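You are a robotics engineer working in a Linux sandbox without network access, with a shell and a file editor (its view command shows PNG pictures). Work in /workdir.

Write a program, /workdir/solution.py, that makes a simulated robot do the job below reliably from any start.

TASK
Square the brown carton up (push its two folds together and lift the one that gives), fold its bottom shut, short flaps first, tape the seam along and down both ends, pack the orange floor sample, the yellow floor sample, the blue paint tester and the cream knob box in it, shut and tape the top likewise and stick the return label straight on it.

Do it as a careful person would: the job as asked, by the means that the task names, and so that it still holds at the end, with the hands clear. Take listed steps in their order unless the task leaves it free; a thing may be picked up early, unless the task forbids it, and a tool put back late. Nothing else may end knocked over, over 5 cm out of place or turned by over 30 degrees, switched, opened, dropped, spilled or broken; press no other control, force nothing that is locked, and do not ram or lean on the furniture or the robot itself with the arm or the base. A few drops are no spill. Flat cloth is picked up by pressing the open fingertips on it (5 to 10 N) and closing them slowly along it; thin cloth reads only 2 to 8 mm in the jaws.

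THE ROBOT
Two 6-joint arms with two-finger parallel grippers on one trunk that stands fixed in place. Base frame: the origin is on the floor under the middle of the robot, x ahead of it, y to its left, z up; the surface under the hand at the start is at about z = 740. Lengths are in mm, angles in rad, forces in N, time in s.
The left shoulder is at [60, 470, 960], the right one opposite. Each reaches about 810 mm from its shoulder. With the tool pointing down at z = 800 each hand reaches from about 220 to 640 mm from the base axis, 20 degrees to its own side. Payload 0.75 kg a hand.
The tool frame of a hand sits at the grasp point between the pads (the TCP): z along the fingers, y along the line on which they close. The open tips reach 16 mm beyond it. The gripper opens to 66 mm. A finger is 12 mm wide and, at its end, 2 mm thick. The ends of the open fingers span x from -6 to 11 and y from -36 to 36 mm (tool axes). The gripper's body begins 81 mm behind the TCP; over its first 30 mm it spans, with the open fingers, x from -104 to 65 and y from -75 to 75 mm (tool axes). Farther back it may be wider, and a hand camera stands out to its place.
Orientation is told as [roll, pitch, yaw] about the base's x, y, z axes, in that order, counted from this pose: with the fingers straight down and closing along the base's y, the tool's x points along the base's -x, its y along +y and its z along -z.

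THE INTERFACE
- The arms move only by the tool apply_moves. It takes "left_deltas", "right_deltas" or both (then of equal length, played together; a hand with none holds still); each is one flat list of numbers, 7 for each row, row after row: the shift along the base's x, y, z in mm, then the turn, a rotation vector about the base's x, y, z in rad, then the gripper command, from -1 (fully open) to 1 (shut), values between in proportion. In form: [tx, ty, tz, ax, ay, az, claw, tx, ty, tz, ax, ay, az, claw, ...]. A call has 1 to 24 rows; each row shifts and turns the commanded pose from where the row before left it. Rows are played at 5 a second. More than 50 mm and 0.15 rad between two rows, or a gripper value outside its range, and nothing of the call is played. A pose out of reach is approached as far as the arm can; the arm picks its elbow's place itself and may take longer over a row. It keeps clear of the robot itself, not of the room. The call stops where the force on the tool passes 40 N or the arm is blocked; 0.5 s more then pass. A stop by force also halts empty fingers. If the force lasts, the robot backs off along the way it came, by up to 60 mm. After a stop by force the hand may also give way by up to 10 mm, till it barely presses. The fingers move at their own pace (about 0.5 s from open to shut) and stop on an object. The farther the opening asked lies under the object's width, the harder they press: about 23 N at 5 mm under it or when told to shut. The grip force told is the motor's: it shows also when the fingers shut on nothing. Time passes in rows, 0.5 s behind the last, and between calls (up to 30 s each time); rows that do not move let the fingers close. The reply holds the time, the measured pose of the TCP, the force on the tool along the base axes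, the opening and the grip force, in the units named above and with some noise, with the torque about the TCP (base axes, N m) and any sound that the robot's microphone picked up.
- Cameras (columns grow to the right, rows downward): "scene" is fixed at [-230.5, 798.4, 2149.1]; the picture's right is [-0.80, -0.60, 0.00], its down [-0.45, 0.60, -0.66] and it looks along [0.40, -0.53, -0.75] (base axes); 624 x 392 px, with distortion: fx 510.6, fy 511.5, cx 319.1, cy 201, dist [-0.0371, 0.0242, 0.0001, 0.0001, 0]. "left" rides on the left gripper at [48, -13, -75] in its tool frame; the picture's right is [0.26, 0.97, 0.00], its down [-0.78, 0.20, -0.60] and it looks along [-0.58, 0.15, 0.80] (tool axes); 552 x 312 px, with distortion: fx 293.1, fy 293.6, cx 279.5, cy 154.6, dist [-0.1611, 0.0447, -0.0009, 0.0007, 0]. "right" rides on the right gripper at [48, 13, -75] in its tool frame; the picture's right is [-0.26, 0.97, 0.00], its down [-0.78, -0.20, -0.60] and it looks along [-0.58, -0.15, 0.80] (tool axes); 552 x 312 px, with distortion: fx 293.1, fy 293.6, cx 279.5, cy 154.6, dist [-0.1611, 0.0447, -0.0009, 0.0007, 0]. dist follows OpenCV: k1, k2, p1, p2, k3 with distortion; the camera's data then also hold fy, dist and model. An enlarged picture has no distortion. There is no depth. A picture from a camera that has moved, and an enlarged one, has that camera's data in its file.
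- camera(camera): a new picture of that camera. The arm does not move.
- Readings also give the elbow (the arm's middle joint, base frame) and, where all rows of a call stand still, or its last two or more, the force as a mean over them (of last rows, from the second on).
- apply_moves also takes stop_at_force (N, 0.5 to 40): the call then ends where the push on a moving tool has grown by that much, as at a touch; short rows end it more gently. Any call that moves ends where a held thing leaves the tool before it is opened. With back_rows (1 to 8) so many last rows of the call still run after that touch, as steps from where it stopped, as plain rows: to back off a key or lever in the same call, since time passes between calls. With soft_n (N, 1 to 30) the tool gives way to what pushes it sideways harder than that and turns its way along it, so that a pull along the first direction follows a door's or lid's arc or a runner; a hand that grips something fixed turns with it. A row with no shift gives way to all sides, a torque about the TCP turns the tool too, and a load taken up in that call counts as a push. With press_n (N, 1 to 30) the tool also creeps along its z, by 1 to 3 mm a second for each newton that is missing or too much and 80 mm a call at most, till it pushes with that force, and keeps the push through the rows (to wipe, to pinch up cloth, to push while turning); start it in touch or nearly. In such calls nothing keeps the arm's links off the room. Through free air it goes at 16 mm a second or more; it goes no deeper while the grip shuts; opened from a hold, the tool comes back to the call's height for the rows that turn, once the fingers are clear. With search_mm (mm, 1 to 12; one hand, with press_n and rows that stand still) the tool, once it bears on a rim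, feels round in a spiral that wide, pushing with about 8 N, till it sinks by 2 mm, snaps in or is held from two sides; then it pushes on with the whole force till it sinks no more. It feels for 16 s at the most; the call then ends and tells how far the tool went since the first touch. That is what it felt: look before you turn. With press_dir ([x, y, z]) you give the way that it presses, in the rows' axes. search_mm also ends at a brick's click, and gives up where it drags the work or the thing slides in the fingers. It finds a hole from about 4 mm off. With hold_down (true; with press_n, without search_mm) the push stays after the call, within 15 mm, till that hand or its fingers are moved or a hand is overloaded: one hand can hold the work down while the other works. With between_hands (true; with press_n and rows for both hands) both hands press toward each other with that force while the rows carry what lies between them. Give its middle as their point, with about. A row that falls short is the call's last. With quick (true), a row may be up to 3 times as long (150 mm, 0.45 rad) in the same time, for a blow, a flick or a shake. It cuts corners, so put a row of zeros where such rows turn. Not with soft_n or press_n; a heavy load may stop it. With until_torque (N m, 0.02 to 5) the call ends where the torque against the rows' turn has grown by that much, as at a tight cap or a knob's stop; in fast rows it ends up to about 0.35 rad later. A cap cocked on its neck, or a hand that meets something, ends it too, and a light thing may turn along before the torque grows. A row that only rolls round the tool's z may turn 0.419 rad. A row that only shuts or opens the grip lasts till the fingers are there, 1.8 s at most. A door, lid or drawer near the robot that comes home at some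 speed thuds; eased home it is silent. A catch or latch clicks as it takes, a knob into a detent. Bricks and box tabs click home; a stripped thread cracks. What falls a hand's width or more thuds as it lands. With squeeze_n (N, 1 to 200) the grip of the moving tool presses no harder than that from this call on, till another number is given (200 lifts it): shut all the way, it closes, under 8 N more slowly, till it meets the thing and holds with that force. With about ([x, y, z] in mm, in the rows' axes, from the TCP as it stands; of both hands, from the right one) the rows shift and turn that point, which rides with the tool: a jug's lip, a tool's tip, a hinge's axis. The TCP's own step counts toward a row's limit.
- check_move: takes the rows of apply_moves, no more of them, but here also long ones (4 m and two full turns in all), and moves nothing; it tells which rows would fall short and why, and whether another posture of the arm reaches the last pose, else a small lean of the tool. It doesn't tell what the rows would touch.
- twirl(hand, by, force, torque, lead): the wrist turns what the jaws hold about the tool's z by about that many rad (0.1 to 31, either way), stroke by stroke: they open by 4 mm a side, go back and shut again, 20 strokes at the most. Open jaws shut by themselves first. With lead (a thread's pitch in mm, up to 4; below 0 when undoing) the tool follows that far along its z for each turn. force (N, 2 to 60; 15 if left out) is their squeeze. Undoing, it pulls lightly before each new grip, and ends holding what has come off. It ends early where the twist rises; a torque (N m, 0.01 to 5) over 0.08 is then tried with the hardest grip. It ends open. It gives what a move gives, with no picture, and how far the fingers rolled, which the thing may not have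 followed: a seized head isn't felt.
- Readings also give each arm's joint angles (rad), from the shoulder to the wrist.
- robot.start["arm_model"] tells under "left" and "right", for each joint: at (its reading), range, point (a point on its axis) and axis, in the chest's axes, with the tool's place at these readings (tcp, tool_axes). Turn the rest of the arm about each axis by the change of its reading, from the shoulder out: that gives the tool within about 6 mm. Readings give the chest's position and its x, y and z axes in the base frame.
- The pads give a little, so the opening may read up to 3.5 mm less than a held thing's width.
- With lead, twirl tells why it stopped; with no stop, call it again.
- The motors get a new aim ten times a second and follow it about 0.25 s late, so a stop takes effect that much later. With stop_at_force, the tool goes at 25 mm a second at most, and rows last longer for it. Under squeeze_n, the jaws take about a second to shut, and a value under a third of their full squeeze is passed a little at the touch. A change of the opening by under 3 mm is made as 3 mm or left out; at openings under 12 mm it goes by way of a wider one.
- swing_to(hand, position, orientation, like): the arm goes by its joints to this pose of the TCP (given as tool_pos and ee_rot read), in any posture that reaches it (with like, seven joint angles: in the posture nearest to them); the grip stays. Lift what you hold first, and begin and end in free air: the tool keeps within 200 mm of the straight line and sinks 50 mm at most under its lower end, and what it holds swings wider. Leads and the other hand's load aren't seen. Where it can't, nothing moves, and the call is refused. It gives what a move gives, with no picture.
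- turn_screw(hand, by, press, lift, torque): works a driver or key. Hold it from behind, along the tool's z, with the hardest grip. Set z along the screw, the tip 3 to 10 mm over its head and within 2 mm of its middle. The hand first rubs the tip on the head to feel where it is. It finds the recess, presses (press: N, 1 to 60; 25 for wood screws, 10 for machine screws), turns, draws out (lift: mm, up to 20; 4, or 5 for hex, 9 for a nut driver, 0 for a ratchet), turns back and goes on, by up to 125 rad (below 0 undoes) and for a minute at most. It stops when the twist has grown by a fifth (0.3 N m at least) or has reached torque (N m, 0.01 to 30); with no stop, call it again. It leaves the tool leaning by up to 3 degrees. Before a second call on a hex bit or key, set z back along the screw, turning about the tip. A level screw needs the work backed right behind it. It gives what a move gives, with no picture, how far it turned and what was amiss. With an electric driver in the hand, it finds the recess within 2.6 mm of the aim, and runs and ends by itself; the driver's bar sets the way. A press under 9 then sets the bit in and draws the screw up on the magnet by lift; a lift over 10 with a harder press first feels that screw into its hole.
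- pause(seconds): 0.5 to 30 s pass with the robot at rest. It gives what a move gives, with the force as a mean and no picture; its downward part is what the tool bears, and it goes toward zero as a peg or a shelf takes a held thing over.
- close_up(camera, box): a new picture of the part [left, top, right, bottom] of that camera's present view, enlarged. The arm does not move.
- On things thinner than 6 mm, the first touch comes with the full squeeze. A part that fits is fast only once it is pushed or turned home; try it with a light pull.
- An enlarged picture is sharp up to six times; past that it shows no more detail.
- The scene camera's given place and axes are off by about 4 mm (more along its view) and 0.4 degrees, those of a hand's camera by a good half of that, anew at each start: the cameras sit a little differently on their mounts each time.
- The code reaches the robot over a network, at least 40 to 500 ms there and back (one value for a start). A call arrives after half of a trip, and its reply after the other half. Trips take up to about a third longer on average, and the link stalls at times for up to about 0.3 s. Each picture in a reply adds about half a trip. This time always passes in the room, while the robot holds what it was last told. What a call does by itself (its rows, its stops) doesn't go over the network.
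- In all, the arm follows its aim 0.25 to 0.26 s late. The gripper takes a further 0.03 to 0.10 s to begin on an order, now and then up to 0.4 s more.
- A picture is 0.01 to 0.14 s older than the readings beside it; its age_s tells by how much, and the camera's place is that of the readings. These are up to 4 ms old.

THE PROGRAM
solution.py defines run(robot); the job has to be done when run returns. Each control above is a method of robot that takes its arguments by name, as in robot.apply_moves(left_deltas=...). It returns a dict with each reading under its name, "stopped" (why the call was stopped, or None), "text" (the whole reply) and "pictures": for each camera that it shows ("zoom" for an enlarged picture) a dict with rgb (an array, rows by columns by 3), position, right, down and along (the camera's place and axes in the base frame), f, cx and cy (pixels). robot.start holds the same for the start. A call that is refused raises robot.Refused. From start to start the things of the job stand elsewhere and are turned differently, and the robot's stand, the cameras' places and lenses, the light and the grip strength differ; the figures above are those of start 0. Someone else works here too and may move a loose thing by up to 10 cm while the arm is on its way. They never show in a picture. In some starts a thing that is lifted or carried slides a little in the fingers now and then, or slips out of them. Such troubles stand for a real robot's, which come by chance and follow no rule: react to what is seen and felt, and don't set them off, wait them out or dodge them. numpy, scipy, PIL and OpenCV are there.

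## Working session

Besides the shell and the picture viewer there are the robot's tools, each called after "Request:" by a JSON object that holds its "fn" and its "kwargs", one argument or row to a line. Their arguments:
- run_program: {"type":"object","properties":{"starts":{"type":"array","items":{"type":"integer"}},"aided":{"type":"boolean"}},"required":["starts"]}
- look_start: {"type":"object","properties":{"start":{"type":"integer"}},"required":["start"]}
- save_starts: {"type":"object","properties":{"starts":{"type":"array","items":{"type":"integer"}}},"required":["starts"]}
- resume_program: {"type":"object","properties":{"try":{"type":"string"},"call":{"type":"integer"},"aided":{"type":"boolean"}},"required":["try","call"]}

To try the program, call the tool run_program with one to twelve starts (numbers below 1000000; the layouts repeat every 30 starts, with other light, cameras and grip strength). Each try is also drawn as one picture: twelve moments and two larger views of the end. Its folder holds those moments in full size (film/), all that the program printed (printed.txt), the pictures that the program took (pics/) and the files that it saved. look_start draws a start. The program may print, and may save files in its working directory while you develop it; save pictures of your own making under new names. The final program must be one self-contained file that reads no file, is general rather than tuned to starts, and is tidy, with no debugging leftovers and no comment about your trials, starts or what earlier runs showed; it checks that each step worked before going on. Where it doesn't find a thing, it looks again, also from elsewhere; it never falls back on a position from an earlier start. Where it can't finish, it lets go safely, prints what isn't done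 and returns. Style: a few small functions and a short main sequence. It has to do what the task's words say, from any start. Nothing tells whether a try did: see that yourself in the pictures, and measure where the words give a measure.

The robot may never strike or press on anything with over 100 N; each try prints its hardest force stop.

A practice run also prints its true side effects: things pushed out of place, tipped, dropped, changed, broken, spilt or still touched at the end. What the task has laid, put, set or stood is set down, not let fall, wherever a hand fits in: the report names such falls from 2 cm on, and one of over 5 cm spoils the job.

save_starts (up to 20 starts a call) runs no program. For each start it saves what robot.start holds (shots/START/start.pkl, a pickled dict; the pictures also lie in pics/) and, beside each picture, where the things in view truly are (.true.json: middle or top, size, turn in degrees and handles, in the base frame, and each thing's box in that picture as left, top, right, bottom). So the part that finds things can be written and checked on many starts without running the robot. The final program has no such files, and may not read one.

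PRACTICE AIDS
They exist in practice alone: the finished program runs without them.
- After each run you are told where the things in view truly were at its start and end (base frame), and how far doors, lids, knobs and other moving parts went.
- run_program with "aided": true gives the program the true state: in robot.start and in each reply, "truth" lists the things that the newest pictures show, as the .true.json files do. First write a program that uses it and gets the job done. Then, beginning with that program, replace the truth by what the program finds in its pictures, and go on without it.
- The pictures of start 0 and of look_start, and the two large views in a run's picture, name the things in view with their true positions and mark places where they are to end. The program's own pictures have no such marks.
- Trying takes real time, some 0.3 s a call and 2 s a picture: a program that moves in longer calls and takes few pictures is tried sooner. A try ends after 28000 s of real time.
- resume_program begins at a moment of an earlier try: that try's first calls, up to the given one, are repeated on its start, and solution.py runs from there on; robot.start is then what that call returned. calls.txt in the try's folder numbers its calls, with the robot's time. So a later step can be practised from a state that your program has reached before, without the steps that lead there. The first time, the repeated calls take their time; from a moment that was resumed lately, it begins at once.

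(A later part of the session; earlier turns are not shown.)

Request:
{"fn": "run_program", "kwargs": {
  "starts": [2001,2002,2003,2004,2005,2006,2007,2008,2009,2010,2011,2012]
}}

```text
start 2001: the program ran to its end; ended at 1529 s after 670 calls; force stops 0; side effects: none; picture: runs/112_start2001/film.png
truly, at the start (base frame, mm): brown carton middle [400.0, 49.0, 742.0], turned -96.0 degrees; orange floor sample middle [315.0, 316.0, 750.0], turned 109.0 degrees; brown carton inside top [355.0, 54.0, 823.0], turned -96.0 degrees; yellow floor sample middle [450.0, 297.0, 750.0], turned 140.0 degrees; blue paint tester middle [624.0, 299.0, 760.0], turned 156.0 degrees; cream knob box middle [599.0, 32.0, 759.0], turned 176.0 degrees; return label middle [680.0, -283.0, 815.0], turned -66.0 degrees; brown carton back bottom flap middle [292.0, -100.0, 751.0], turned to 0.0 degrees (shut 90.0, open 0.0); brown carton back wall middle [383.0, -110.0, 751.0], turned to 178.0 degrees (shut 90.0, open 0.0); brown carton back top flap middle [474.0, -119.0, 751.0], turned to 0.0 degrees (shut 90.0, open 0.0); brown carton front bottom flap middle [309.0, 59.0, 742.0], turned to 0.0 degrees (shut 90.0, open 0.0); brown carton left bottom flap middle [316.0, 88.0, 748.0], turned to 0.0 degrees (shut 90.0, open 0.0); brown carton left wall middle [403.0, 79.0, 748.0], turned to 2.0 degrees (shut 90.0, open 0.0); brown carton front top flap middle [490.0, 40.0, 742.0], turned to 0.0 degrees (shut 90.0, open 0.0); brown carton left top flap middle [490.0, 70.0, 748.0], turned to 0.0 degrees (shut 90.0, open 0.0); red tape gun middle [425.0, -388.0, 769.0], turned 6.0 degrees
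truly, at the end (base frame, mm): brown carton middle [473.0, 29.0, 792.0], turned -74.0 degrees; return label middle [357.0, -2.0, 845.0], turned 19.0 degrees; red tape gun middle [425.0, -392.0, 769.0], turned -3.0 degrees; brown carton left wall middle [363.0, 113.0, 792.0], turned to 90.4 degrees (shut 90.0, open 0.0); brown carton left top flap middle [374.0, 74.0, 836.0], turned to 94.0 degrees (shut 90.0, open 0.0); brown carton right top flap middle [415.0, -62.0, 836.0], turned to 94.6 degrees (shut 90.0, open 0.0); brown carton right wall middle [426.0, -101.0, 792.0], turned to 90.4 degrees (shut 90.0, open 0.0)
truly, parts that move: brown carton back bottom flap turns from 90 (shut) to 0 (open) degrees: 0 at the start, -80.7 to 90.6 on the way, 90 at the end; brown carton back wall turns from 90 (shut) to 0 (open) degrees: 178 at the start, 45 to 178 on the way, 89.6 at the end; brown carton back top flap turns from 90 (shut) to 0 (open) degrees: 0 at the start, -4.8 to 90.6 on the way, 90.5 at the end; brown carton front bottom flap turns from 90 (shut) to 0 (open) degrees: 0 at the start, -0.1 to 90.6 on the way, 90 at the end; brown carton left bottom flap turns from 90 (shut) to 0 (open) degrees: 0 at the start, -13.1 to 167.3 on the way, 89.7 at the end; brown carton left wall turns from 90 (shut) to 0 (open) degrees: 2 at the start, 2 to 135 on the way, 90.4 at the end; brown carton front top flap turns from 90 (shut) to 0 (open) degrees: 0 at the start, -1.1 to 90.6 on the way, 90.5 at the end; brown carton left top flap turns from 90 (shut) to 0 (open) degrees: 0 at the start, -13.1 to 166.4 on the way, 94 at the end

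start 2002: the program ran to its end; ended at 1892 s after 834 calls; force stops 0; side effects: none; picture: runs/112_start2002/film.png
truly, at the start (base frame, mm): brown carton middle [452.0, -29.0, 742.0], turned -81.0 degrees; orange floor sample middle [343.0, 240.0, 750.0], turned -112.0 degrees; brown carton inside top [408.0, -37.0, 823.0], turned -81.0 degrees; yellow floor sample middle [473.0, 229.0, 750.0], turned 169.0 degrees; blue paint tester middle [420.0, 139.0, 760.0], turned 180.0 degrees; cream knob box middle [620.0, 180.0, 759.0], turned 30.0 degrees; return label middle [746.0, -324.0, 815.0], turned -74.0 degrees; brown carton back bottom flap middle [387.0, -202.0, 751.0], turned to 0.0 degrees (shut 90.0, open 0.0); brown carton front bottom flap middle [361.0, -44.0, 742.0], turned to 0.0 degrees (shut 90.0, open 0.0); brown carton left bottom flap middle [360.0, -14.0, 748.0], turned to 0.0 degrees (shut 90.0, open 0.0); brown carton back wall middle [477.0, -187.0, 751.0], turned to 178.0 degrees (shut 90.0, open 0.0); brown carton left wall middle [447.0, 0.0, 748.0], turned to 2.0 degrees (shut 90.0, open 0.0); brown carton back top flap middle [567.0, -173.0, 751.0], turned to 0.0 degrees (shut 90.0, open 0.0); brown carton front top flap middle [542.0, -15.0, 742.0], turned to 0.0 degrees (shut 90.0, open 0.0); brown carton left top flap middle [533.0, 14.0, 748.0], turned to 0.0 degrees (shut 90.0, open 0.0); red tape gun middle [492.0, -382.0, 769.0], turned 23.0 degrees
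truly, at the end (base frame, mm): brown carton middle [474.0, 32.0, 792.0], turned -74.0 degrees; return label middle [363.0, -4.0, 845.0], turned 18.0 degrees; red tape gun middle [498.0, -388.0, 769.0], turned 23.0 degrees; brown carton left wall middle [365.0, 114.0, 792.0], turned to 88.5 degrees (shut 90.0, open 0.0); brown carton left top flap middle [377.0, 76.0, 836.0], turned to 94.6 degrees (shut 90.0, open 0.0); brown carton right top flap middle [416.0, -62.0, 836.0], turned to 94.5 degrees (shut 90.0, open 0.0); brown carton right wall middle [428.0, -100.0, 792.0], turned to 88.5 degrees (shut 90.0, open 0.0)
truly, parts that move: brown carton back bottom flap turns from 90 (shut) to 0 (open) degrees: 0 at the start, -79.3 to 90.5 on the way, 90 at the end; brown carton front bottom flap turns from 90 (shut) to 0 (open) degrees: 0 at the start, -0.1 to 90.5 on the way, 90 at the end; brown carton left bottom flap turns from 90 (shut) to 0 (open) degrees: 0 at the start, -13.5 to 167 on the way, 89.7 at the end; brown carton back wall turns from 90 (shut) to 0 (open) degrees: 178 at the start, 45 to 178 on the way, 91.5 at the end; brown carton left wall turns from 90 (shut) to 0 (open) degrees: 2 at the start, 2 to 135 on the way, 88.5 at the end; brown carton back top flap turns from 90 (shut) to 0 (open) degrees: 0 at the start, -4.2 to 90.5 on the way, 90.4 at the end; brown carton front top flap turns from 90 (shut) to 0 (open) degrees: 0 at the start, -2.7 to 90.5 on the way, 90.4 at the end; brown carton left top flap turns from 90 (shut) to 0 (open) degrees: 0 at the start, -13.2 to 166.4 on the way, 94.6 at the end

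start 2003: the program ran to its end; ended at 1566 s after 674 calls; force stops 0; side effects: none; picture: runs/112_start2003/film.png
truly, at the start (base frame, mm): brown carton middle [435.0, 73.0, 742.0], turned -92.0 degrees; orange floor sample middle [357.0, 414.0, 750.0], turned -80.0 degrees; brown carton inside top [390.0, 75.0, 823.0], turned -92.0 degrees; yellow floor sample middle [640.0, 201.0, 750.0], turned -79.0 degrees; blue paint tester middle [320.0, 249.0, 760.0], turned 48.0 degrees; cream knob box middle [614.0, 321.0, 759.0], turned 30.0 degrees; return label middle [665.0, -200.0, 815.0], turned -78.0 degrees; brown carton back bottom flap middle [338.0, -84.0, 751.0], turned to 0.0 degrees (shut 90.0, open 0.0); brown carton back wall middle [430.0, -87.0, 751.0], turned to 178.0 degrees (shut 90.0, open 0.0); brown carton left bottom flap middle [348.0, 106.0, 748.0], turned to 0.0 degrees (shut 90.0, open 0.0); brown carton front bottom flap middle [343.0, 76.0, 742.0], turned to 0.0 degrees (shut 90.0, open 0.0); brown carton left wall middle [436.0, 103.0, 748.0], turned to 2.0 degrees (shut 90.0, open 0.0); brown carton back top flap middle [521.0, -89.0, 751.0], turned to 0.0 degrees (shut 90.0, open 0.0); brown carton left top flap middle [523.0, 101.0, 748.0], turned to 0.0 degrees (shut 90.0, open 0.0); brown carton front top flap middle [526.0, 70.0, 742.0], turned to 0.0 degrees (shut 90.0, open 0.0); red tape gun middle [430.0, -359.0, 769.0], turned 9.0 degrees
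truly, at the end (base frame, mm): brown carton middle [479.0, 31.0, 792.0], turned -73.0 degrees; return label middle [365.0, -1.0, 845.0], turned 18.0 degrees; red tape gun middle [432.0, -367.0, 769.0], turned 2.0 degrees; brown carton left wall middle [366.0, 114.0, 792.0], turned to 91.0 degrees (shut 90.0, open 0.0); brown carton left top flap middle [378.0, 75.0, 837.0], turned to 92.8 degrees (shut 90.0, open 0.0); brown carton right top flap middle [422.0, -60.0, 836.0], turned to 93.9 degrees (shut 90.0, open 0.0); brown carton right wall middle [434.0, -99.0, 792.0], turned to 91.0 degrees (shut 90.0, open 0.0)
truly, parts that move: brown carton back bottom flap turns from 90 (shut) to 0 (open) degrees: 0 at the start, -79.3 to 90.7 on the way, 90 at the end; brown carton back wall turns from 90 (shut) to 0 (open) degrees: 178 at the start, 45 to 178 on the way, 89 at the end; brown carton left bottom flap turns from 90 (shut) to 0 (open) degrees: 0 at the start, -13.4 to 167 on the way, 89.7 at the end; brown carton front bottom flap turns from 90 (shut) to 0 (open) degrees: 0 at the start, -0.1 to 90.5 on the way, 90 at the end; brown carton left wall turns from 90 (shut) to 0 (open) degrees: 2 at the start, 2 to 135 on the way, 91 at the end; brown carton back top flap turns from 90 (shut) to 0 (open) degrees: 0 at the start, -2.9 to 90.5 on the way, 90.4 at the end; brown carton left top flap turns from 90 (shut) to 0 (open) degrees: 0 at the start, -12.5 to 163.7 on the way, 92.8 at the end; brown carton front top flap turns from 90 (shut) to 0 (open) degrees: 0 at the start, -0.6 to 90.5 on the way, 90.4 at the end

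start 2004: the program ran to its end; ended at 772 s after 322 calls; force stops 0; side effects: none; picture: runs/112_start2004/film.png
truly, at the start (base frame, mm): brown carton middle [478.0, 70.0, 742.0], turned -90.0 degrees; orange floor sample middle [376.0, 286.0, 750.0], turned -87.0 degrees; brown carton inside top [433.0, 70.0, 823.0], turned -90.0 degrees; yellow floor sample middle [514.0, 374.0, 750.0], turned -140.0 degrees; blue paint tester middle [533.0, 252.0, 760.0], turned -45.0 degrees; cream knob box middle [698.0, 217.0, 759.0], turned 130.0 degrees; return label middle [698.0, -200.0, 815.0], turned -90.0 degrees; brown carton back bottom flap middle [387.0, -90.0, 751.0], turned to 0.0 degrees (shut 90.0, open 0.0); brown carton left bottom flap middle [391.0, 100.0, 748.0], turned to 0.0 degrees (shut 90.0, open 0.0); brown carton right bottom flap middle [391.0, -120.0, 745.0], turned to -0.0 degrees (shut 90.0, open 0.0); brown carton front bottom flap middle [387.0, 70.0, 742.0], turned to 0.0 degrees (shut 90.0, open 0.0); brown carton left wall middle [478.0, 100.0, 748.0], turned to 2.0 degrees (shut 90.0, open 0.0); brown carton back wall middle [478.0, -90.0, 751.0], turned to 178.0 degrees (shut 90.0, open 0.0); brown carton right wall middle [478.0, -120.0, 745.0], turned to 2.0 degrees (shut 90.0, open 0.0); brown carton left top flap middle [565.0, 100.0, 748.0], turned to 0.0 degrees (shut 90.0, open 0.0); brown carton front top flap middle [569.0, 70.0, 742.0], turned to 0.0 degrees (shut 90.0, open 0.0)
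truly, at the end (base frame, mm): brown carton middle [359.0, -42.0, 905.0], turned -85.0 degrees; orange floor sample middle [371.0, 368.0, 750.0], turned 0.0 degrees; yellow floor sample middle [514.0, 374.0, 750.0], turned -140.0 degrees; blue paint tester middle [533.0, 252.0, 760.0], turned -45.0 degrees; cream knob box middle [651.0, 369.0, 759.0], turned 179.0 degrees; return label middle [698.0, -200.0, 815.0], turned -90.0 degrees; brown carton right top flap middle [281.0, -158.0, 824.0], turned to 0.3 degrees (shut 90.0, open 0.0); brown carton right wall middle [368.0, -151.0, 823.0], turned to 92.0 degrees (shut 90.0, open 0.0); brown carton front top flap middle [268.0, -50.0, 905.0], turned to 0.0 degrees (shut 90.0, open 0.0); red tape gun middle [496.0, -320.0, 769.0], turned 5.0 degrees; brown carton left wall middle [349.0, 72.0, 824.0], turned to 92.0 degrees (shut 90.0, open 0.0); brown carton left top flap middle [262.0, 65.0, 824.0], turned to -0.1 degrees (shut 90.0, open 0.0); brown carton front bottom flap middle [409.0, -38.0, 865.0], turned to 90.3 degrees (shut 90.0, open 0.0)
truly, parts that move: brown carton back bottom flap turns from 90 (shut) to 0 (open) degrees: 0 at the start, -81.2 to 90.5 on the way, 90.3 at the end; brown carton left bottom flap turns from 90 (shut) to 0 (open) degrees: 0 at the start, -13.5 to 167.1 on the way, 92.7 at the end; brown carton right bottom flap turns from 90 (shut) to 0 (open) degrees: -0 at the start, -7.6 to 167.2 on the way, 92.2 at the end; brown carton front bottom flap turns from 90 (shut) to 0 (open) degrees: 0 at the start, -0.1 to 90.4 on the way, 90.3 at the end; brown carton left wall turns from 90 (shut) to 0 (open) degrees: 2 at the start, 2 to 135 on the way, 92 at the end; brown carton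 back wall turns from 90 (shut) to 0 (open) degrees: 178 at the start, 45 to 178 on the way, 88 at the end; brown carton right wall turns from 90 (shut) to 0 (open) degrees: 2 at the start, 2 to 135 on the way, 92 at the end; brown carton left top flap turns from 90 (shut) to 0 (open) degrees: 0 at the start, -0.2 to 0 on the way, -0.1 at the end
Stopped: the carton is not as expected. Not done: turn it over, pack it, fold the short top flaps, shut and tape the top, label it, clear the hands

start 2005: the program ran to its end; ended at 1467 s after 652 calls; force stops 0; side effects: none; picture: runs/112_start2005/film.png
truly, at the start (base frame, mm): brown carton middle [428.0, 70.0, 742.0], turned -90.0 degrees; orange floor sample middle [296.0, 263.0, 750.0], turned 121.0 degrees; brown carton inside top [383.0, 70.0, 823.0], turned -90.0 degrees; yellow floor sample middle [470.0, 289.0, 750.0], turned -96.0 degrees; blue paint tester middle [562.0, 331.0, 760.0], turned -90.0 degrees; cream knob box middle [616.0, 234.0, 759.0], turned 106.0 degrees; return label middle [648.0, -200.0, 815.0], turned -90.0 degrees; brown carton back bottom flap middle [337.0, -90.0, 751.0], turned to 0.0 degrees (shut 90.0, open 0.0); brown carton back wall middle [428.0, -90.0, 751.0], turned to 178.0 degrees (shut 90.0, open 0.0); brown carton front bottom flap middle [337.0, 70.0, 742.0], turned to 0.0 degrees (shut 90.0, open 0.0); brown carton left bottom flap middle [341.0, 100.0, 748.0], turned to 0.0 degrees (shut 90.0, open 0.0); brown carton left wall middle [428.0, 100.0, 748.0], turned to 2.0 degrees (shut 90.0, open 0.0); brown carton back top flap middle [519.0, -90.0, 751.0], turned to 0.0 degrees (shut 90.0, open 0.0); brown carton front top flap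 middle [519.0, 70.0, 742.0], turned to 0.0 degrees (shut 90.0, open 0.0); brown carton left top flap middle [515.0, 100.0, 748.0], turned to 0.0 degrees (shut 90.0, open 0.0); red tape gun middle [452.0, -318.0, 769.0], turned 5.0 degrees
truly, at the end (base frame, mm): brown carton middle [477.0, 26.0, 792.0], turned -74.0 degrees; return label middle [360.0, -4.0, 845.0], turned 16.0 degrees; red tape gun middle [453.0, -322.0, 769.0], turned 2.0 degrees; brown carton left wall middle [366.0, 112.0, 792.0], turned to 91.3 degrees (shut 90.0, open 0.0); brown carton left top flap middle [377.0, 73.0, 837.0], turned to 93.1 degrees (shut 90.0, open 0.0); brown carton right top flap middle [418.0, -64.0, 837.0], turned to 93.5 degrees (shut 90.0, open 0.0); brown carton right wall middle [429.0, -103.0, 792.0], turned to 91.3 degrees (shut 90.0, open 0.0)
truly, parts that move: brown carton back bottom flap turns from 90 (shut) to 0 (open) degrees: 0 at the start, -76.7 to 90.5 on the way, 90 at the end; brown carton back wall turns from 90 (shut) to 0 (open) degrees: 178 at the start, 45 to 178 on the way, 88.7 at the end; brown carton front bottom flap turns from 90 (shut) to 0 (open) degrees: 0 at the start, -0.1 to 90.5 on the way, 90 at the end; brown carton left bottom flap turns from 90 (shut) to 0 (open) degrees: 0 at the start, -12.5 to 167.6 on the way, 89.7 at the end; brown carton left wall turns from 90 (shut) to 0 (open) degrees: 2 at the start, 2 to 135 on the way, 91.3 at the end; brown carton back top flap turns from 90 (shut) to 0 (open) degrees: 0 at the start, -5.3 to 90.4 on the way, 90.3 at the end; brown carton front top flap turns from 90 (shut) to 0 (open) degrees: 0 at the start, -1.4 to 90.5 on the way, 90.3 at the end; brown carton left top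 flap turns from 90 (shut) to 0 (open) degrees: 0 at the start, -11.3 to 166.1 on the way, 93.1 at the end

start 2006: the program ran to its end; ended at 2033 s after 801 calls; force stops 1, the hardest at 42 N; side effects: none; picture: runs/112_start2006/film.png
truly, at the start (base frame, mm): brown carton middle [398.0, 4.0, 742.0], turned -76.0 degrees; orange floor sample middle [325.0, 196.0, 750.0], turned -24.0 degrees; brown carton inside top [355.0, -7.0, 823.0], turned -76.0 degrees; yellow floor sample middle [510.0, 255.0, 750.0], turned -129.0 degrees; blue paint tester middle [353.0, 337.0, 760.0], turned -11.0 degrees; cream knob box middle [664.0, 241.0, 759.0], turned -152.0 degrees; return label middle [675.0, -276.0, 815.0], turned -86.0 degrees; brown carton left bottom flap middle [306.0, 13.0, 748.0], turned to 0.0 degrees (shut 90.0, open 0.0); brown carton front bottom flap middle [309.0, -18.0, 742.0], turned to 0.0 degrees (shut 90.0, open 0.0); brown carton left wall middle [391.0, 33.0, 748.0], turned to 2.0 degrees (shut 90.0, open 0.0); brown carton back bottom flap middle [347.0, -173.0, 751.0], turned to 0.0 degrees (shut 90.0, open 0.0); brown carton back wall middle [436.0, -151.0, 751.0], turned to 178.0 degrees (shut 90.0, open 0.0); brown carton left top flap middle [476.0, 54.0, 748.0], turned to 0.0 degrees (shut 90.0, open 0.0); brown carton front top flap middle [487.0, 25.0, 742.0], turned to 0.0 degrees (shut 90.0, open 0.0); brown carton back top flap middle [525.0, -130.0, 751.0], turned to 0.0 degrees (shut 90.0, open 0.0); red tape gun middle [453.0, -332.0, 769.0], turned 20.0 degrees
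truly, at the end (base frame, mm): brown carton middle [467.0, 11.0, 792.0], turned -73.0 degrees; return label middle [675.0, -276.0, 815.0], turned -86.0 degrees; red tape gun middle [449.0, -335.0, 769.0], turned 25.0 degrees; brown carton left wall middle [357.0, 93.0, 792.0], turned to 89.0 degrees (shut 90.0, open 0.0); brown carton left top flap middle [369.0, 55.0, 836.0], turned to 94.3 degrees (shut 90.0, open 0.0); brown carton right top flap middle [409.0, -82.0, 838.0], turned to 91.4 degrees (shut 90.0, open 0.0); brown carton right wall middle [421.0, -121.0, 792.0], turned to 89.0 degrees (shut 90.0, open 0.0)
truly, parts that move: brown carton left bottom flap turns from 90 (shut) to 0 (open) degrees: 0 at the start, -14 to 167.2 on the way, 89.7 at the end; brown carton front bottom flap turns from 90 (shut) to 0 (open) degrees: 0 at the start, -0.2 to 90.6 on the way, 90 at the end; brown carton left wall turns from 90 (shut) to 0 (open) degrees: 2 at the start, 2 to 135 on the way, 89 at the end; brown carton back bottom flap turns from 90 (shut) to 0 (open) degrees: 0 at the start, -83.3 to 90.6 on the way, 90 at the end; brown carton back wall turns from 90 (shut) to 0 (open) degrees: 178 at the start, 45 to 178 on the way, 91 at the end; brown carton left top flap turns from 90 (shut) to 0 (open) degrees: 0 at the start, -13.6 to 166.3 on the way, 94.3 at the end; brown carton front top flap turns from 90 (shut) to 0 (open) degrees: 0 at the start, -1.5 to 90.5 on the way, 90.4 at the end; brown carton back top flap turns from 90 (shut) to 0 (open) degrees: 0 at the start, -1.5 to 90.4 on the way, 90.4 at the end
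Stopped: stick label: it did not take. Not done: label it, clear the hands

start 2007: the program ran to its end; ended at 1476 s after 662 calls; force stops 0; side effects: none; picture: runs/112_start2007/film.png
truly, at the start (base frame, mm): orange floor sample middle [325.0, 256.0, 750.0], turned -179.0 degrees; brown carton inside top [390.0, -43.0, 823.0], turned -1.0 degrees; yellow floor sample middle [623.0, 254.0, 750.0], turned 110.0 degrees; blue paint tester middle [450.0, 260.0, 760.0], turned 142.0 degrees; cream knob box middle [539.0, 231.0, 759.0], turned -93.0 degrees; return label middle [541.0, -214.0, 815.0], turned -88.0 degrees; brown carton left bottom flap middle [359.0, -85.0, 748.0], turned to 0.0 degrees (shut 90.0, open 0.0); brown carton front bottom flap middle [390.0, -89.0, 742.0], turned to 0.0 degrees (shut 90.0, open 0.0); brown carton left wall middle [361.0, 3.0, 748.0], turned to 2.0 degrees (shut 90.0, open 0.0); brown carton left top flap middle [363.0, 90.0, 748.0], turned to 0.0 degrees (shut 90.0, open 0.0); brown carton front top flap middle [393.0, 93.0, 742.0], turned to 0.0 degrees (shut 90.0, open 0.0); brown carton back bottom flap middle [549.0, -93.0, 751.0], turned to 0.0 degrees (shut 90.0, open 0.0); brown carton back top flap middle [553.0, 90.0, 751.0], turned to 0.0 degrees (shut 90.0, open 0.0); brown carton back wall middle [551.0, -1.0, 751.0], turned to 178.0 degrees (shut 90.0, open 0.0); label feeder middle [567.0, -213.0, 777.0], turned -88.0 degrees; red tape gun middle [531.0, -375.0, 769.0], turned 7.0 degrees
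truly, at the end (base frame, mm): brown carton middle [469.0, 4.0, 792.0], turned -80.0 degrees; return label middle [351.0, -14.0, 845.0], turned 11.0 degrees; brown carton left wall middle [370.0, 101.0, 792.0], turned to 90.2 degrees (shut 90.0, open 0.0); brown carton left top flap middle [377.0, 61.0, 837.0], turned to 93.2 degrees (shut 90.0, open 0.0); brown carton right top flap middle [401.0, -80.0, 836.0], turned to 94.2 degrees (shut 90.0, open 0.0); red tape gun middle [544.0, -426.0, 769.0], turned -4.0 degrees; brown carton right wall middle [407.0, -120.0, 792.0], turned to 90.2 degrees (shut 90.0, open 0.0)
truly, parts that move: brown carton left bottom flap turns from 90 (shut) to 0 (open) degrees: 0 at the start, -13.5 to 167.5 on the way, 89.7 at the end; brown carton front bottom flap turns from 90 (shut) to 0 (open) degrees: 0 at the start, -0.1 to 90.7 on the way, 90 at the end; brown carton left wall turns from 90 (shut) to 0 (open) degrees: 2 at the start, 2 to 135 on the way, 90.2 at the end; brown carton left top flap turns from 90 (shut) to 0 (open) degrees: 0 at the start, -11.9 to 164.2 on the way, 93.2 at the end; brown carton front top flap turns from 90 (shut) to 0 (open) degrees: 0 at the start, -0.2 to 90.6 on the way, 90.5 at the end; brown carton back bottom flap turns from 90 (shut) to 0 (open) degrees: 0 at the start, -82.4 to 90.7 on the way, 90 at the end; brown carton back top flap turns from 90 (shut) to 0 (open) degrees: 0 at the start, -5.4 to 90.6 on the way, 90.5 at the end; brown carton back wall turns from 90 (shut) to 0 (open) degrees: 178 at the start, 45 to 178 on the way, 89.8 at the end

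start 2008: the program ran to its end; ended at 1500 s after 687 calls; force stops 0; side effects: none; picture: runs/112_start2008/film.png
truly, at the start (base frame, mm): brown carton middle [428.0, 20.0, 742.0], turned -90.0 degrees; orange floor sample middle [308.0, 272.0, 750.0], turned -69.0 degrees; brown carton inside top [383.0, 20.0, 823.0], turned -90.0 degrees; yellow floor sample middle [416.0, 225.0, 750.0], turned -92.0 degrees; blue paint tester middle [604.0, 163.0, 760.0], turned -47.0 degrees; cream knob box middle [634.0, 255.0, 759.0], turned 144.0 degrees; return label middle [648.0, -250.0, 815.0], turned -90.0 degrees; brown carton back bottom flap middle [337.0, -140.0, 751.0], turned to 0.0 degrees (shut 90.0, open 0.0); brown carton front bottom flap middle [337.0, 20.0, 742.0], turned to 0.0 degrees (shut 90.0, open 0.0); brown carton left bottom flap middle [341.0, 50.0, 748.0], turned to 0.0 degrees (shut 90.0, open 0.0); brown carton back wall middle [428.0, -140.0, 751.0], turned to 178.0 degrees (shut 90.0, open 0.0); brown carton left wall middle [428.0, 50.0, 748.0], turned to 2.0 degrees (shut 90.0, open 0.0); brown carton back top flap middle [519.0, -140.0, 751.0], turned to 0.0 degrees (shut 90.0, open 0.0); brown carton left top flap middle [515.0, 50.0, 748.0], turned to 0.0 degrees (shut 90.0, open 0.0); brown carton front top flap middle [519.0, 20.0, 742.0], turned to 0.0 degrees (shut 90.0, open 0.0)
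truly, at the end (base frame, mm): brown carton middle [476.0, 25.0, 792.0], turned -74.0 degrees; return label middle [361.0, -7.0, 845.0], turned 15.0 degrees; red tape gun middle [440.0, -372.0, 769.0], turned 3.0 degrees; brown carton left wall middle [365.0, 112.0, 792.0], turned to 91.1 degrees (shut 90.0, open 0.0); brown carton left top flap middle [376.0, 72.0, 836.0], turned to 94.5 degrees (shut 90.0, open 0.0); brown carton right top flap middle [417.0, -64.0, 838.0], turned to 92.2 degrees (shut 90.0, open 0.0); brown carton right wall middle [427.0, -103.0, 792.0], turned to 91.1 degrees (shut 90.0, open 0.0)
truly, parts that move: brown carton back bottom flap turns from 90 (shut) to 0 (open) degrees: 0 at the start, -78.5 to 90.6 on the way, 90 at the end; brown carton front bottom flap turns from 90 (shut) to 0 (open) degrees: 0 at the start, -0.1 to 90.5 on the way, 90 at the end; brown carton left bottom flap turns from 90 (shut) to 0 (open) degrees: 0 at the start, -13.5 to 167 on the way, 89.7 at the end; brown carton back wall turns from 90 (shut) to 0 (open) degrees: 178 at the start, 45 to 178 on the way, 88.9 at the end; brown carton left wall turns from 90 (shut) to 0 (open) degrees: 2 at the start, 2 to 135 on the way, 91.1 at the end; brown carton back top flap turns from 90 (shut) to 0 (open) degrees: 0 at the start, -4.3 to 90.5 on the way, 90.3 at the end; brown carton left top flap turns from 90 (shut) to 0 (open) degrees: 0 at the start, -12.6 to 167 on the way, 94.5 at the end; brown carton front top flap turns from 90 (shut) to 0 (open) degrees: 0 at the start, -0.8 to 90.5 on the way, 90.4 at the end

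start 2009: the program ran to its end; ended at 1688 s after 673 calls; force stops 0; side effects: none; picture: runs/112_start2009/film.png
truly, at the start (base frame, mm): brown carton middle [412.0, 15.0, 742.0], turned -88.0 degrees; orange floor sample middle [373.0, 204.0, 750.0], turned -169.0 degrees; brown carton inside top [368.0, 13.0, 823.0], turned -88.0 degrees; yellow floor sample middle [479.0, 315.0, 750.0], turned 40.0 degrees; blue paint tester middle [630.0, 311.0, 760.0], turned 60.0 degrees; cream knob box middle [644.0, 219.0, 759.0], turned -44.0 degrees; return label middle [728.0, -267.0, 815.0], turned -89.0 degrees; brown carton front bottom flap middle [321.0, 12.0, 742.0], turned to 0.0 degrees (shut 90.0, open 0.0); brown carton left bottom flap middle [324.0, 42.0, 748.0], turned to 0.0 degrees (shut 90.0, open 0.0); brown carton back bottom flap middle [326.0, -148.0, 751.0], turned to 0.0 degrees (shut 90.0, open 0.0); brown carton left wall middle [411.0, 45.0, 748.0], turned to 2.0 degrees (shut 90.0, open 0.0); brown carton back wall middle [417.0, -145.0, 751.0], turned to 178.0 degrees (shut 90.0, open 0.0); brown carton left top flap middle [499.0, 48.0, 748.0], turned to 0.0 degrees (shut 90.0, open 0.0); brown carton front top flap middle [503.0, 18.0, 742.0], turned to 0.0 degrees (shut 90.0, open 0.0); brown carton back top flap middle [509.0, -142.0, 751.0], turned to 0.0 degrees (shut 90.0, open 0.0)
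truly, at the end (base frame, mm): brown carton middle [485.0, 27.0, 792.0], turned -73.0 degrees; return label middle [368.0, -5.0, 845.0], turned 14.0 degrees; red tape gun middle [515.0, -364.0, 769.0], turned -1.0 degrees; brown carton left wall middle [373.0, 112.0, 792.0], turned to 91.4 degrees (shut 90.0, open 0.0); brown carton left top flap middle [384.0, 73.0, 836.0], turned to 94.6 degrees (shut 90.0, open 0.0); brown carton right top flap middle [428.0, -63.0, 836.0], turned to 94.7 degrees (shut 90.0, open 0.0); brown carton right wall middle [438.0, -102.0, 792.0], turned to 91.4 degrees (shut 90.0, open 0.0)
truly, parts that move: brown carton front bottom flap turns from 90 (shut) to 0 (open) degrees: 0 at the start, -0.1 to 90.5 on the way, 90 at the end; brown carton left bottom flap turns from 90 (shut) to 0 (open) degrees: 0 at the start, -13.3 to 167.2 on the way, 89.7 at the end; brown carton back bottom flap turns from 90 (shut) to 0 (open) degrees: 0 at the start, -82.8 to 90.5 on the way, 90 at the end; brown carton left wall turns from 90 (shut) to 0 (open) degrees: 2 at the start, 2 to 135 on the way, 91.4 at the end; brown carton back wall turns from 90 (shut) to 0 (open) degrees: 178 at the start, 45 to 178 on the way, 88.6 at the end; brown carton left top flap turns from 90 (shut) to 0 (open) degrees: 0 at the start, -11.9 to 166.8 on the way, 94.6 at the end; brown carton front top flap turns from 90 (shut) to 0 (open) degrees: 0 at the start, -1 to 90.5 on the way, 90.4 at the end; brown carton back top flap turns from 90 (shut) to 0 (open) degrees: 0 at the start, -4.5 to 90.5 on the way, 90.4 at the end

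start 2010: the program ran to its end; ended at 1651 s after 666 calls; force stops 0; side effects: none; picture: runs/112_start2010/film.png
truly, at the start (base frame, mm): brown carton middle [374.0, -108.0, 742.0], turned -79.0 degrees; orange floor sample middle [319.0, 172.0, 750.0], turned -78.0 degrees; brown carton inside top [330.0, -116.0, 823.0], turned -79.0 degrees; yellow floor sample middle [456.0, 93.0, 750.0], turned 50.0 degrees; blue paint tester middle [627.0, -150.0, 760.0], turned -89.0 degrees; cream knob box middle [635.0, 178.0, 759.0], turned 91.0 degrees; return label middle [678.0, -328.0, 815.0], turned -93.0 degrees; brown carton back wall middle [404.0, -265.0, 751.0], turned to 178.0 degrees (shut 90.0, open 0.0); brown carton back top flap middle [494.0, -247.0, 751.0], turned to 0.0 degrees (shut 90.0, open 0.0); brown carton back bottom flap middle [315.0, -282.0, 751.0], turned to 0.0 degrees (shut 90.0, open 0.0); brown carton front top flap middle [464.0, -90.0, 742.0], turned to 0.0 degrees (shut 90.0, open 0.0); brown carton left wall middle [368.0, -78.0, 748.0], turned to 2.0 degrees (shut 90.0, open 0.0); brown carton left top flap middle [454.0, -61.0, 748.0], turned to 0.0 degrees (shut 90.0, open 0.0); brown carton front bottom flap middle [284.0, -125.0, 742.0], turned to 0.0 degrees (shut 90.0, open 0.0); brown carton left bottom flap middle [282.0, -95.0, 748.0], turned to 0.0 degrees (shut 90.0, open 0.0); red tape gun middle [541.0, -489.0, 769.0], turned -7.0 degrees
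truly, at the end (base frame, mm): brown carton middle [472.0, 20.0, 792.0], turned -73.0 degrees; return label middle [355.0, -4.0, 845.0], turned 17.0 degrees; brown carton left wall middle [361.0, 106.0, 792.0], turned to 91.9 degrees (shut 90.0, open 0.0); brown carton left top flap middle [372.0, 67.0, 837.0], turned to 92.8 degrees (shut 90.0, open 0.0); red tape gun middle [534.0, -496.0, 769.0], turned -18.0 degrees; brown carton right top flap middle [415.0, -69.0, 836.0], turned to 94.9 degrees (shut 90.0, open 0.0); brown carton right wall middle [425.0, -108.0, 792.0], turned to 91.9 degrees (shut 90.0, open 0.0)
truly, parts that move: brown carton back wall turns from 90 (shut) to 0 (open) degrees: 178 at the start, 45 to 178 on the way, 88.1 at the end; brown carton back top flap turns from 90 (shut) to 0 (open) degrees: 0 at the start, -4.9 to 90.4 on the way, 90.4 at the end; brown carton back bottom flap turns from 90 (shut) to 0 (open) degrees: 0 at the start, -88.6 to 90.5 on the way, 90 at the end; brown carton front top flap turns from 90 (shut) to 0 (open) degrees: 0 at the start, -1.1 to 90.5 on the way, 90.3 at the end; brown carton left wall turns from 90 (shut) to 0 (open) degrees: 2 at the start, 2 to 135 on the way, 91.9 at the end; brown carton left top flap turns from 90 (shut) to 0 (open) degrees: 0 at the start, -12.6 to 163.8 on the way, 92.8 at the end; brown carton front bottom flap turns from 90 (shut) to 0 (open) degrees: 0 at the start, -0.1 to 90.4 on the way, 90 at the end; brown carton left bottom flap turns from 90 (shut) to 0 (open) degrees: 0 at the start, -12.7 to 167 on the way, 89.7 at the end

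start 2011: the program ran to its end; ended at 1527 s after 645 calls; force stops 0; side effects: none; picture: runs/112_start2011/film.png
truly, at the start (base frame, mm): brown carton middle [428.0, -30.0, 742.0], turned -90.0 degrees; orange floor sample middle [305.0, 145.0, 750.0], turned 135.0 degrees; brown carton inside top [383.0, -30.0, 823.0], turned -90.0 degrees; yellow floor sample middle [416.0, 175.0, 750.0], turned -92.0 degrees; blue paint tester middle [616.0, -33.0, 760.0], turned -165.0 degrees; cream knob box middle [618.0, 197.0, 759.0], turned 0.0 degrees; return label middle [648.0, -300.0, 815.0], turned -90.0 degrees; brown carton left bottom flap middle [341.0, 0.0, 748.0], turned to 0.0 degrees (shut 90.0, open 0.0); brown carton left wall middle [428.0, 0.0, 748.0], turned to 2.0 degrees (shut 90.0, open 0.0); brown carton front bottom flap middle [337.0, -30.0, 742.0], turned to 0.0 degrees (shut 90.0, open 0.0); brown carton left top flap middle [515.0, 0.0, 748.0], turned to 0.0 degrees (shut 90.0, open 0.0); brown carton front top flap middle [519.0, -30.0, 742.0], turned to 0.0 degrees (shut 90.0, open 0.0); brown carton back bottom flap middle [337.0, -190.0, 751.0], turned to 0.0 degrees (shut 90.0, open 0.0); brown carton back wall middle [428.0, -190.0, 751.0], turned to 178.0 degrees (shut 90.0, open 0.0); red tape gun middle [452.0, -418.0, 769.0], turned 5.0 degrees
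truly, at the end (base frame, mm): brown carton middle [473.0, 23.0, 792.0], turned -73.0 degrees; return label middle [358.0, -9.0, 845.0], turned 16.0 degrees; red tape gun middle [445.0, -418.0, 769.0], turned 14.0 degrees; brown carton left wall middle [361.0, 109.0, 792.0], turned to 91.6 degrees (shut 90.0, open 0.0); brown carton left top flap middle [372.0, 69.0, 837.0], turned to 93.1 degrees (shut 90.0, open 0.0); brown carton right top flap middle [415.0, -66.0, 836.0], turned to 94.7 degrees (shut 90.0, open 0.0); brown carton right wall middle [426.0, -106.0, 792.0], turned to 91.6 degrees (shut 90.0, open 0.0)
truly, parts that move: brown carton left bottom flap turns from 90 (shut) to 0 (open) degrees: 0 at the start, -13.7 to 167 on the way, 89.7 at the end; brown carton left wall turns from 90 (shut) to 0 (open) degrees: 2 at the start, 2 to 135 on the way, 91.6 at the end; brown carton front bottom flap turns from 90 (shut) to 0 (open) degrees: 0 at the start, -0.1 to 90.5 on the way, 90 at the end; brown carton left top flap turns from 90 (shut) to 0 (open) degrees: 0 at the start, -12.4 to 164.9 on the way, 93.1 at the end; brown carton front top flap turns from 90 (shut) to 0 (open) degrees: 0 at the start, -0.6 to 90.5 on the way, 90.4 at the end; brown carton back bottom flap turns from 90 (shut) to 0 (open) degrees: 0 at the start, -80.8 to 90.5 on the way, 90 at the end; brown carton back wall turns from 90 (shut) to 0 (open) degrees: 178 at the start, 45 to 178 on the way, 88.4 at the end; brown carton right bottom flap turns from 90 (shut) to 0 (open) degrees: -0 at the start, -7.8 to 167.2 on the way, 89.7 at the end

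start 2012: the program ran to its end; ended at 1816 s after 748 calls; force stops 0; side effects: none; picture: runs/112_start2012/film.png
truly, at the start (base frame, mm): orange floor sample middle [432.0, 315.0, 750.0], turned 76.0 degrees; brown carton inside top [377.0, 8.0, 823.0], turned -82.0 degrees; yellow floor sample middle [643.0, 111.0, 750.0], turned -83.0 degrees; blue paint tester middle [643.0, 297.0, 760.0], turned -45.0 degrees; cream knob box middle [557.0, 213.0, 759.0], turned -93.0 degrees; return label middle [659.0, -179.0, 815.0], turned -90.0 degrees; brown carton back bottom flap middle [353.0, -157.0, 751.0], turned to 0.0 degrees (shut 90.0, open 0.0); brown carton front bottom flap middle [331.0, 2.0, 742.0], turned to 0.0 degrees (shut 90.0, open 0.0); brown carton right bottom flap middle [361.0, -186.0, 745.0], turned to -0.0 degrees (shut 90.0, open 0.0); brown carton back wall middle [443.0, -144.0, 751.0], turned to 178.0 degrees (shut 90.0, open 0.0); brown carton left bottom flap middle [331.0, 32.0, 748.0], turned to 0.0 degrees (shut 90.0, open 0.0); brown carton left wall middle [417.0, 44.0, 748.0], turned to 2.0 degrees (shut 90.0, open 0.0); brown carton back top flap middle [534.0, -132.0, 751.0], turned to 0.0 degrees (shut 90.0, open 0.0); brown carton front top flap middle [512.0, 27.0, 742.0], turned to 0.0 degrees (shut 90.0, open 0.0); brown carton left top flap middle [504.0, 56.0, 748.0], turned to 0.0 degrees (shut 90.0, open 0.0); red tape gun middle [493.0, -359.0, 769.0], turned -1.0 degrees
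truly, at the end (base frame, mm): brown carton middle [476.0, 25.0, 792.0], turned -74.0 degrees; return label middle [358.0, 0.0, 845.0], turned 17.0 degrees; red tape gun middle [506.0, -361.0, 769.0], turned 0.0 degrees; brown carton left wall middle [365.0, 112.0, 792.0], turned to 91.9 degrees (shut 90.0, open 0.0); brown carton left top flap middle [375.0, 73.0, 836.0], turned to 95.1 degrees (shut 90.0, open 0.0); brown carton right top flap middle [417.0, -63.0, 836.0], turned to 94.1 degrees (shut 90.0, open 0.0); brown carton right wall middle [427.0, -103.0, 792.0], turned to 91.9 degrees (shut 90.0, open 0.0)
truly, parts that move: brown carton back bottom flap turns from 90 (shut) to 0 (open) degrees: 0 at the start, -78.8 to 90.5 on the way, 90 at the end; brown carton front bottom flap turns from 90 (shut) to 0 (open) degrees: 0 at the start, -0.1 to 90.5 on the way, 90 at the end; brown carton right bottom flap turns from 90 (shut) to 0 (open) degrees: -0 at the start, -10 to 167.3 on the way, 89.7 at the end; brown carton back wall turns from 90 (shut) to 0 (open) degrees: 178 at the start, 45 to 178 on the way, 88.1 at the end; brown carton left bottom flap turns from 90 (shut) to 0 (open) degrees: 0 at the start, -10.4 to 167.6 on the way, 89.7 at the end; brown carton left wall turns from 90 (shut) to 0 (open) degrees: 2 at the start, 2 to 135 on the way, 91.9 at the end; brown carton back top flap turns from 90 (shut) to 0 (open) degrees: 0 at the start, -3.5 to 90.5 on the way, 90.4 at the end; brown carton front top flap turns from 90 (shut) to 0 (open) degrees: 0 at the start, -1.4 to 90.5 on the way, 90.4 at the end
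```

```bash
cd /workdir; ls runs | tail -15; ls runs/112_start2004 runs/112_start2006; cat runs/112_start2004/printed.txt; cat runs/112_start2006/printed.txt; wc -l src/*
```

```text
111_start91
111_start92
111_start95
112_start2001
112_start2002
112_start2003
112_start2004
112_start2005
112_start2006
112_start2007
112_start2008
112_start2009
112_start2010
112_start2011
112_start2012
runs/112_start2004:
calls.txt
film
film.png
pics
printed.txt
solution.py

runs/112_start2006:
calls.txt
film
film.png
pics
printed.txt
solution.py
Stopped: the carton is not as expected. Not done: turn it over, pack it, fold the short top flaps, shut and tape the top, label it, clear the hands
Stopped: stick label: it did not take. Not done: label it, clear the hands
  134 src/1_poses.py
  156 src/2_solids.py
  217 src/3_sight.py
  247 src/4_arms.py
  181 src/5_survey.py
  293 src/6_carton.py
  211 src/7_goods.py
  289 src/8_tape.py
  201 src/9_main.py
 1929 total
```

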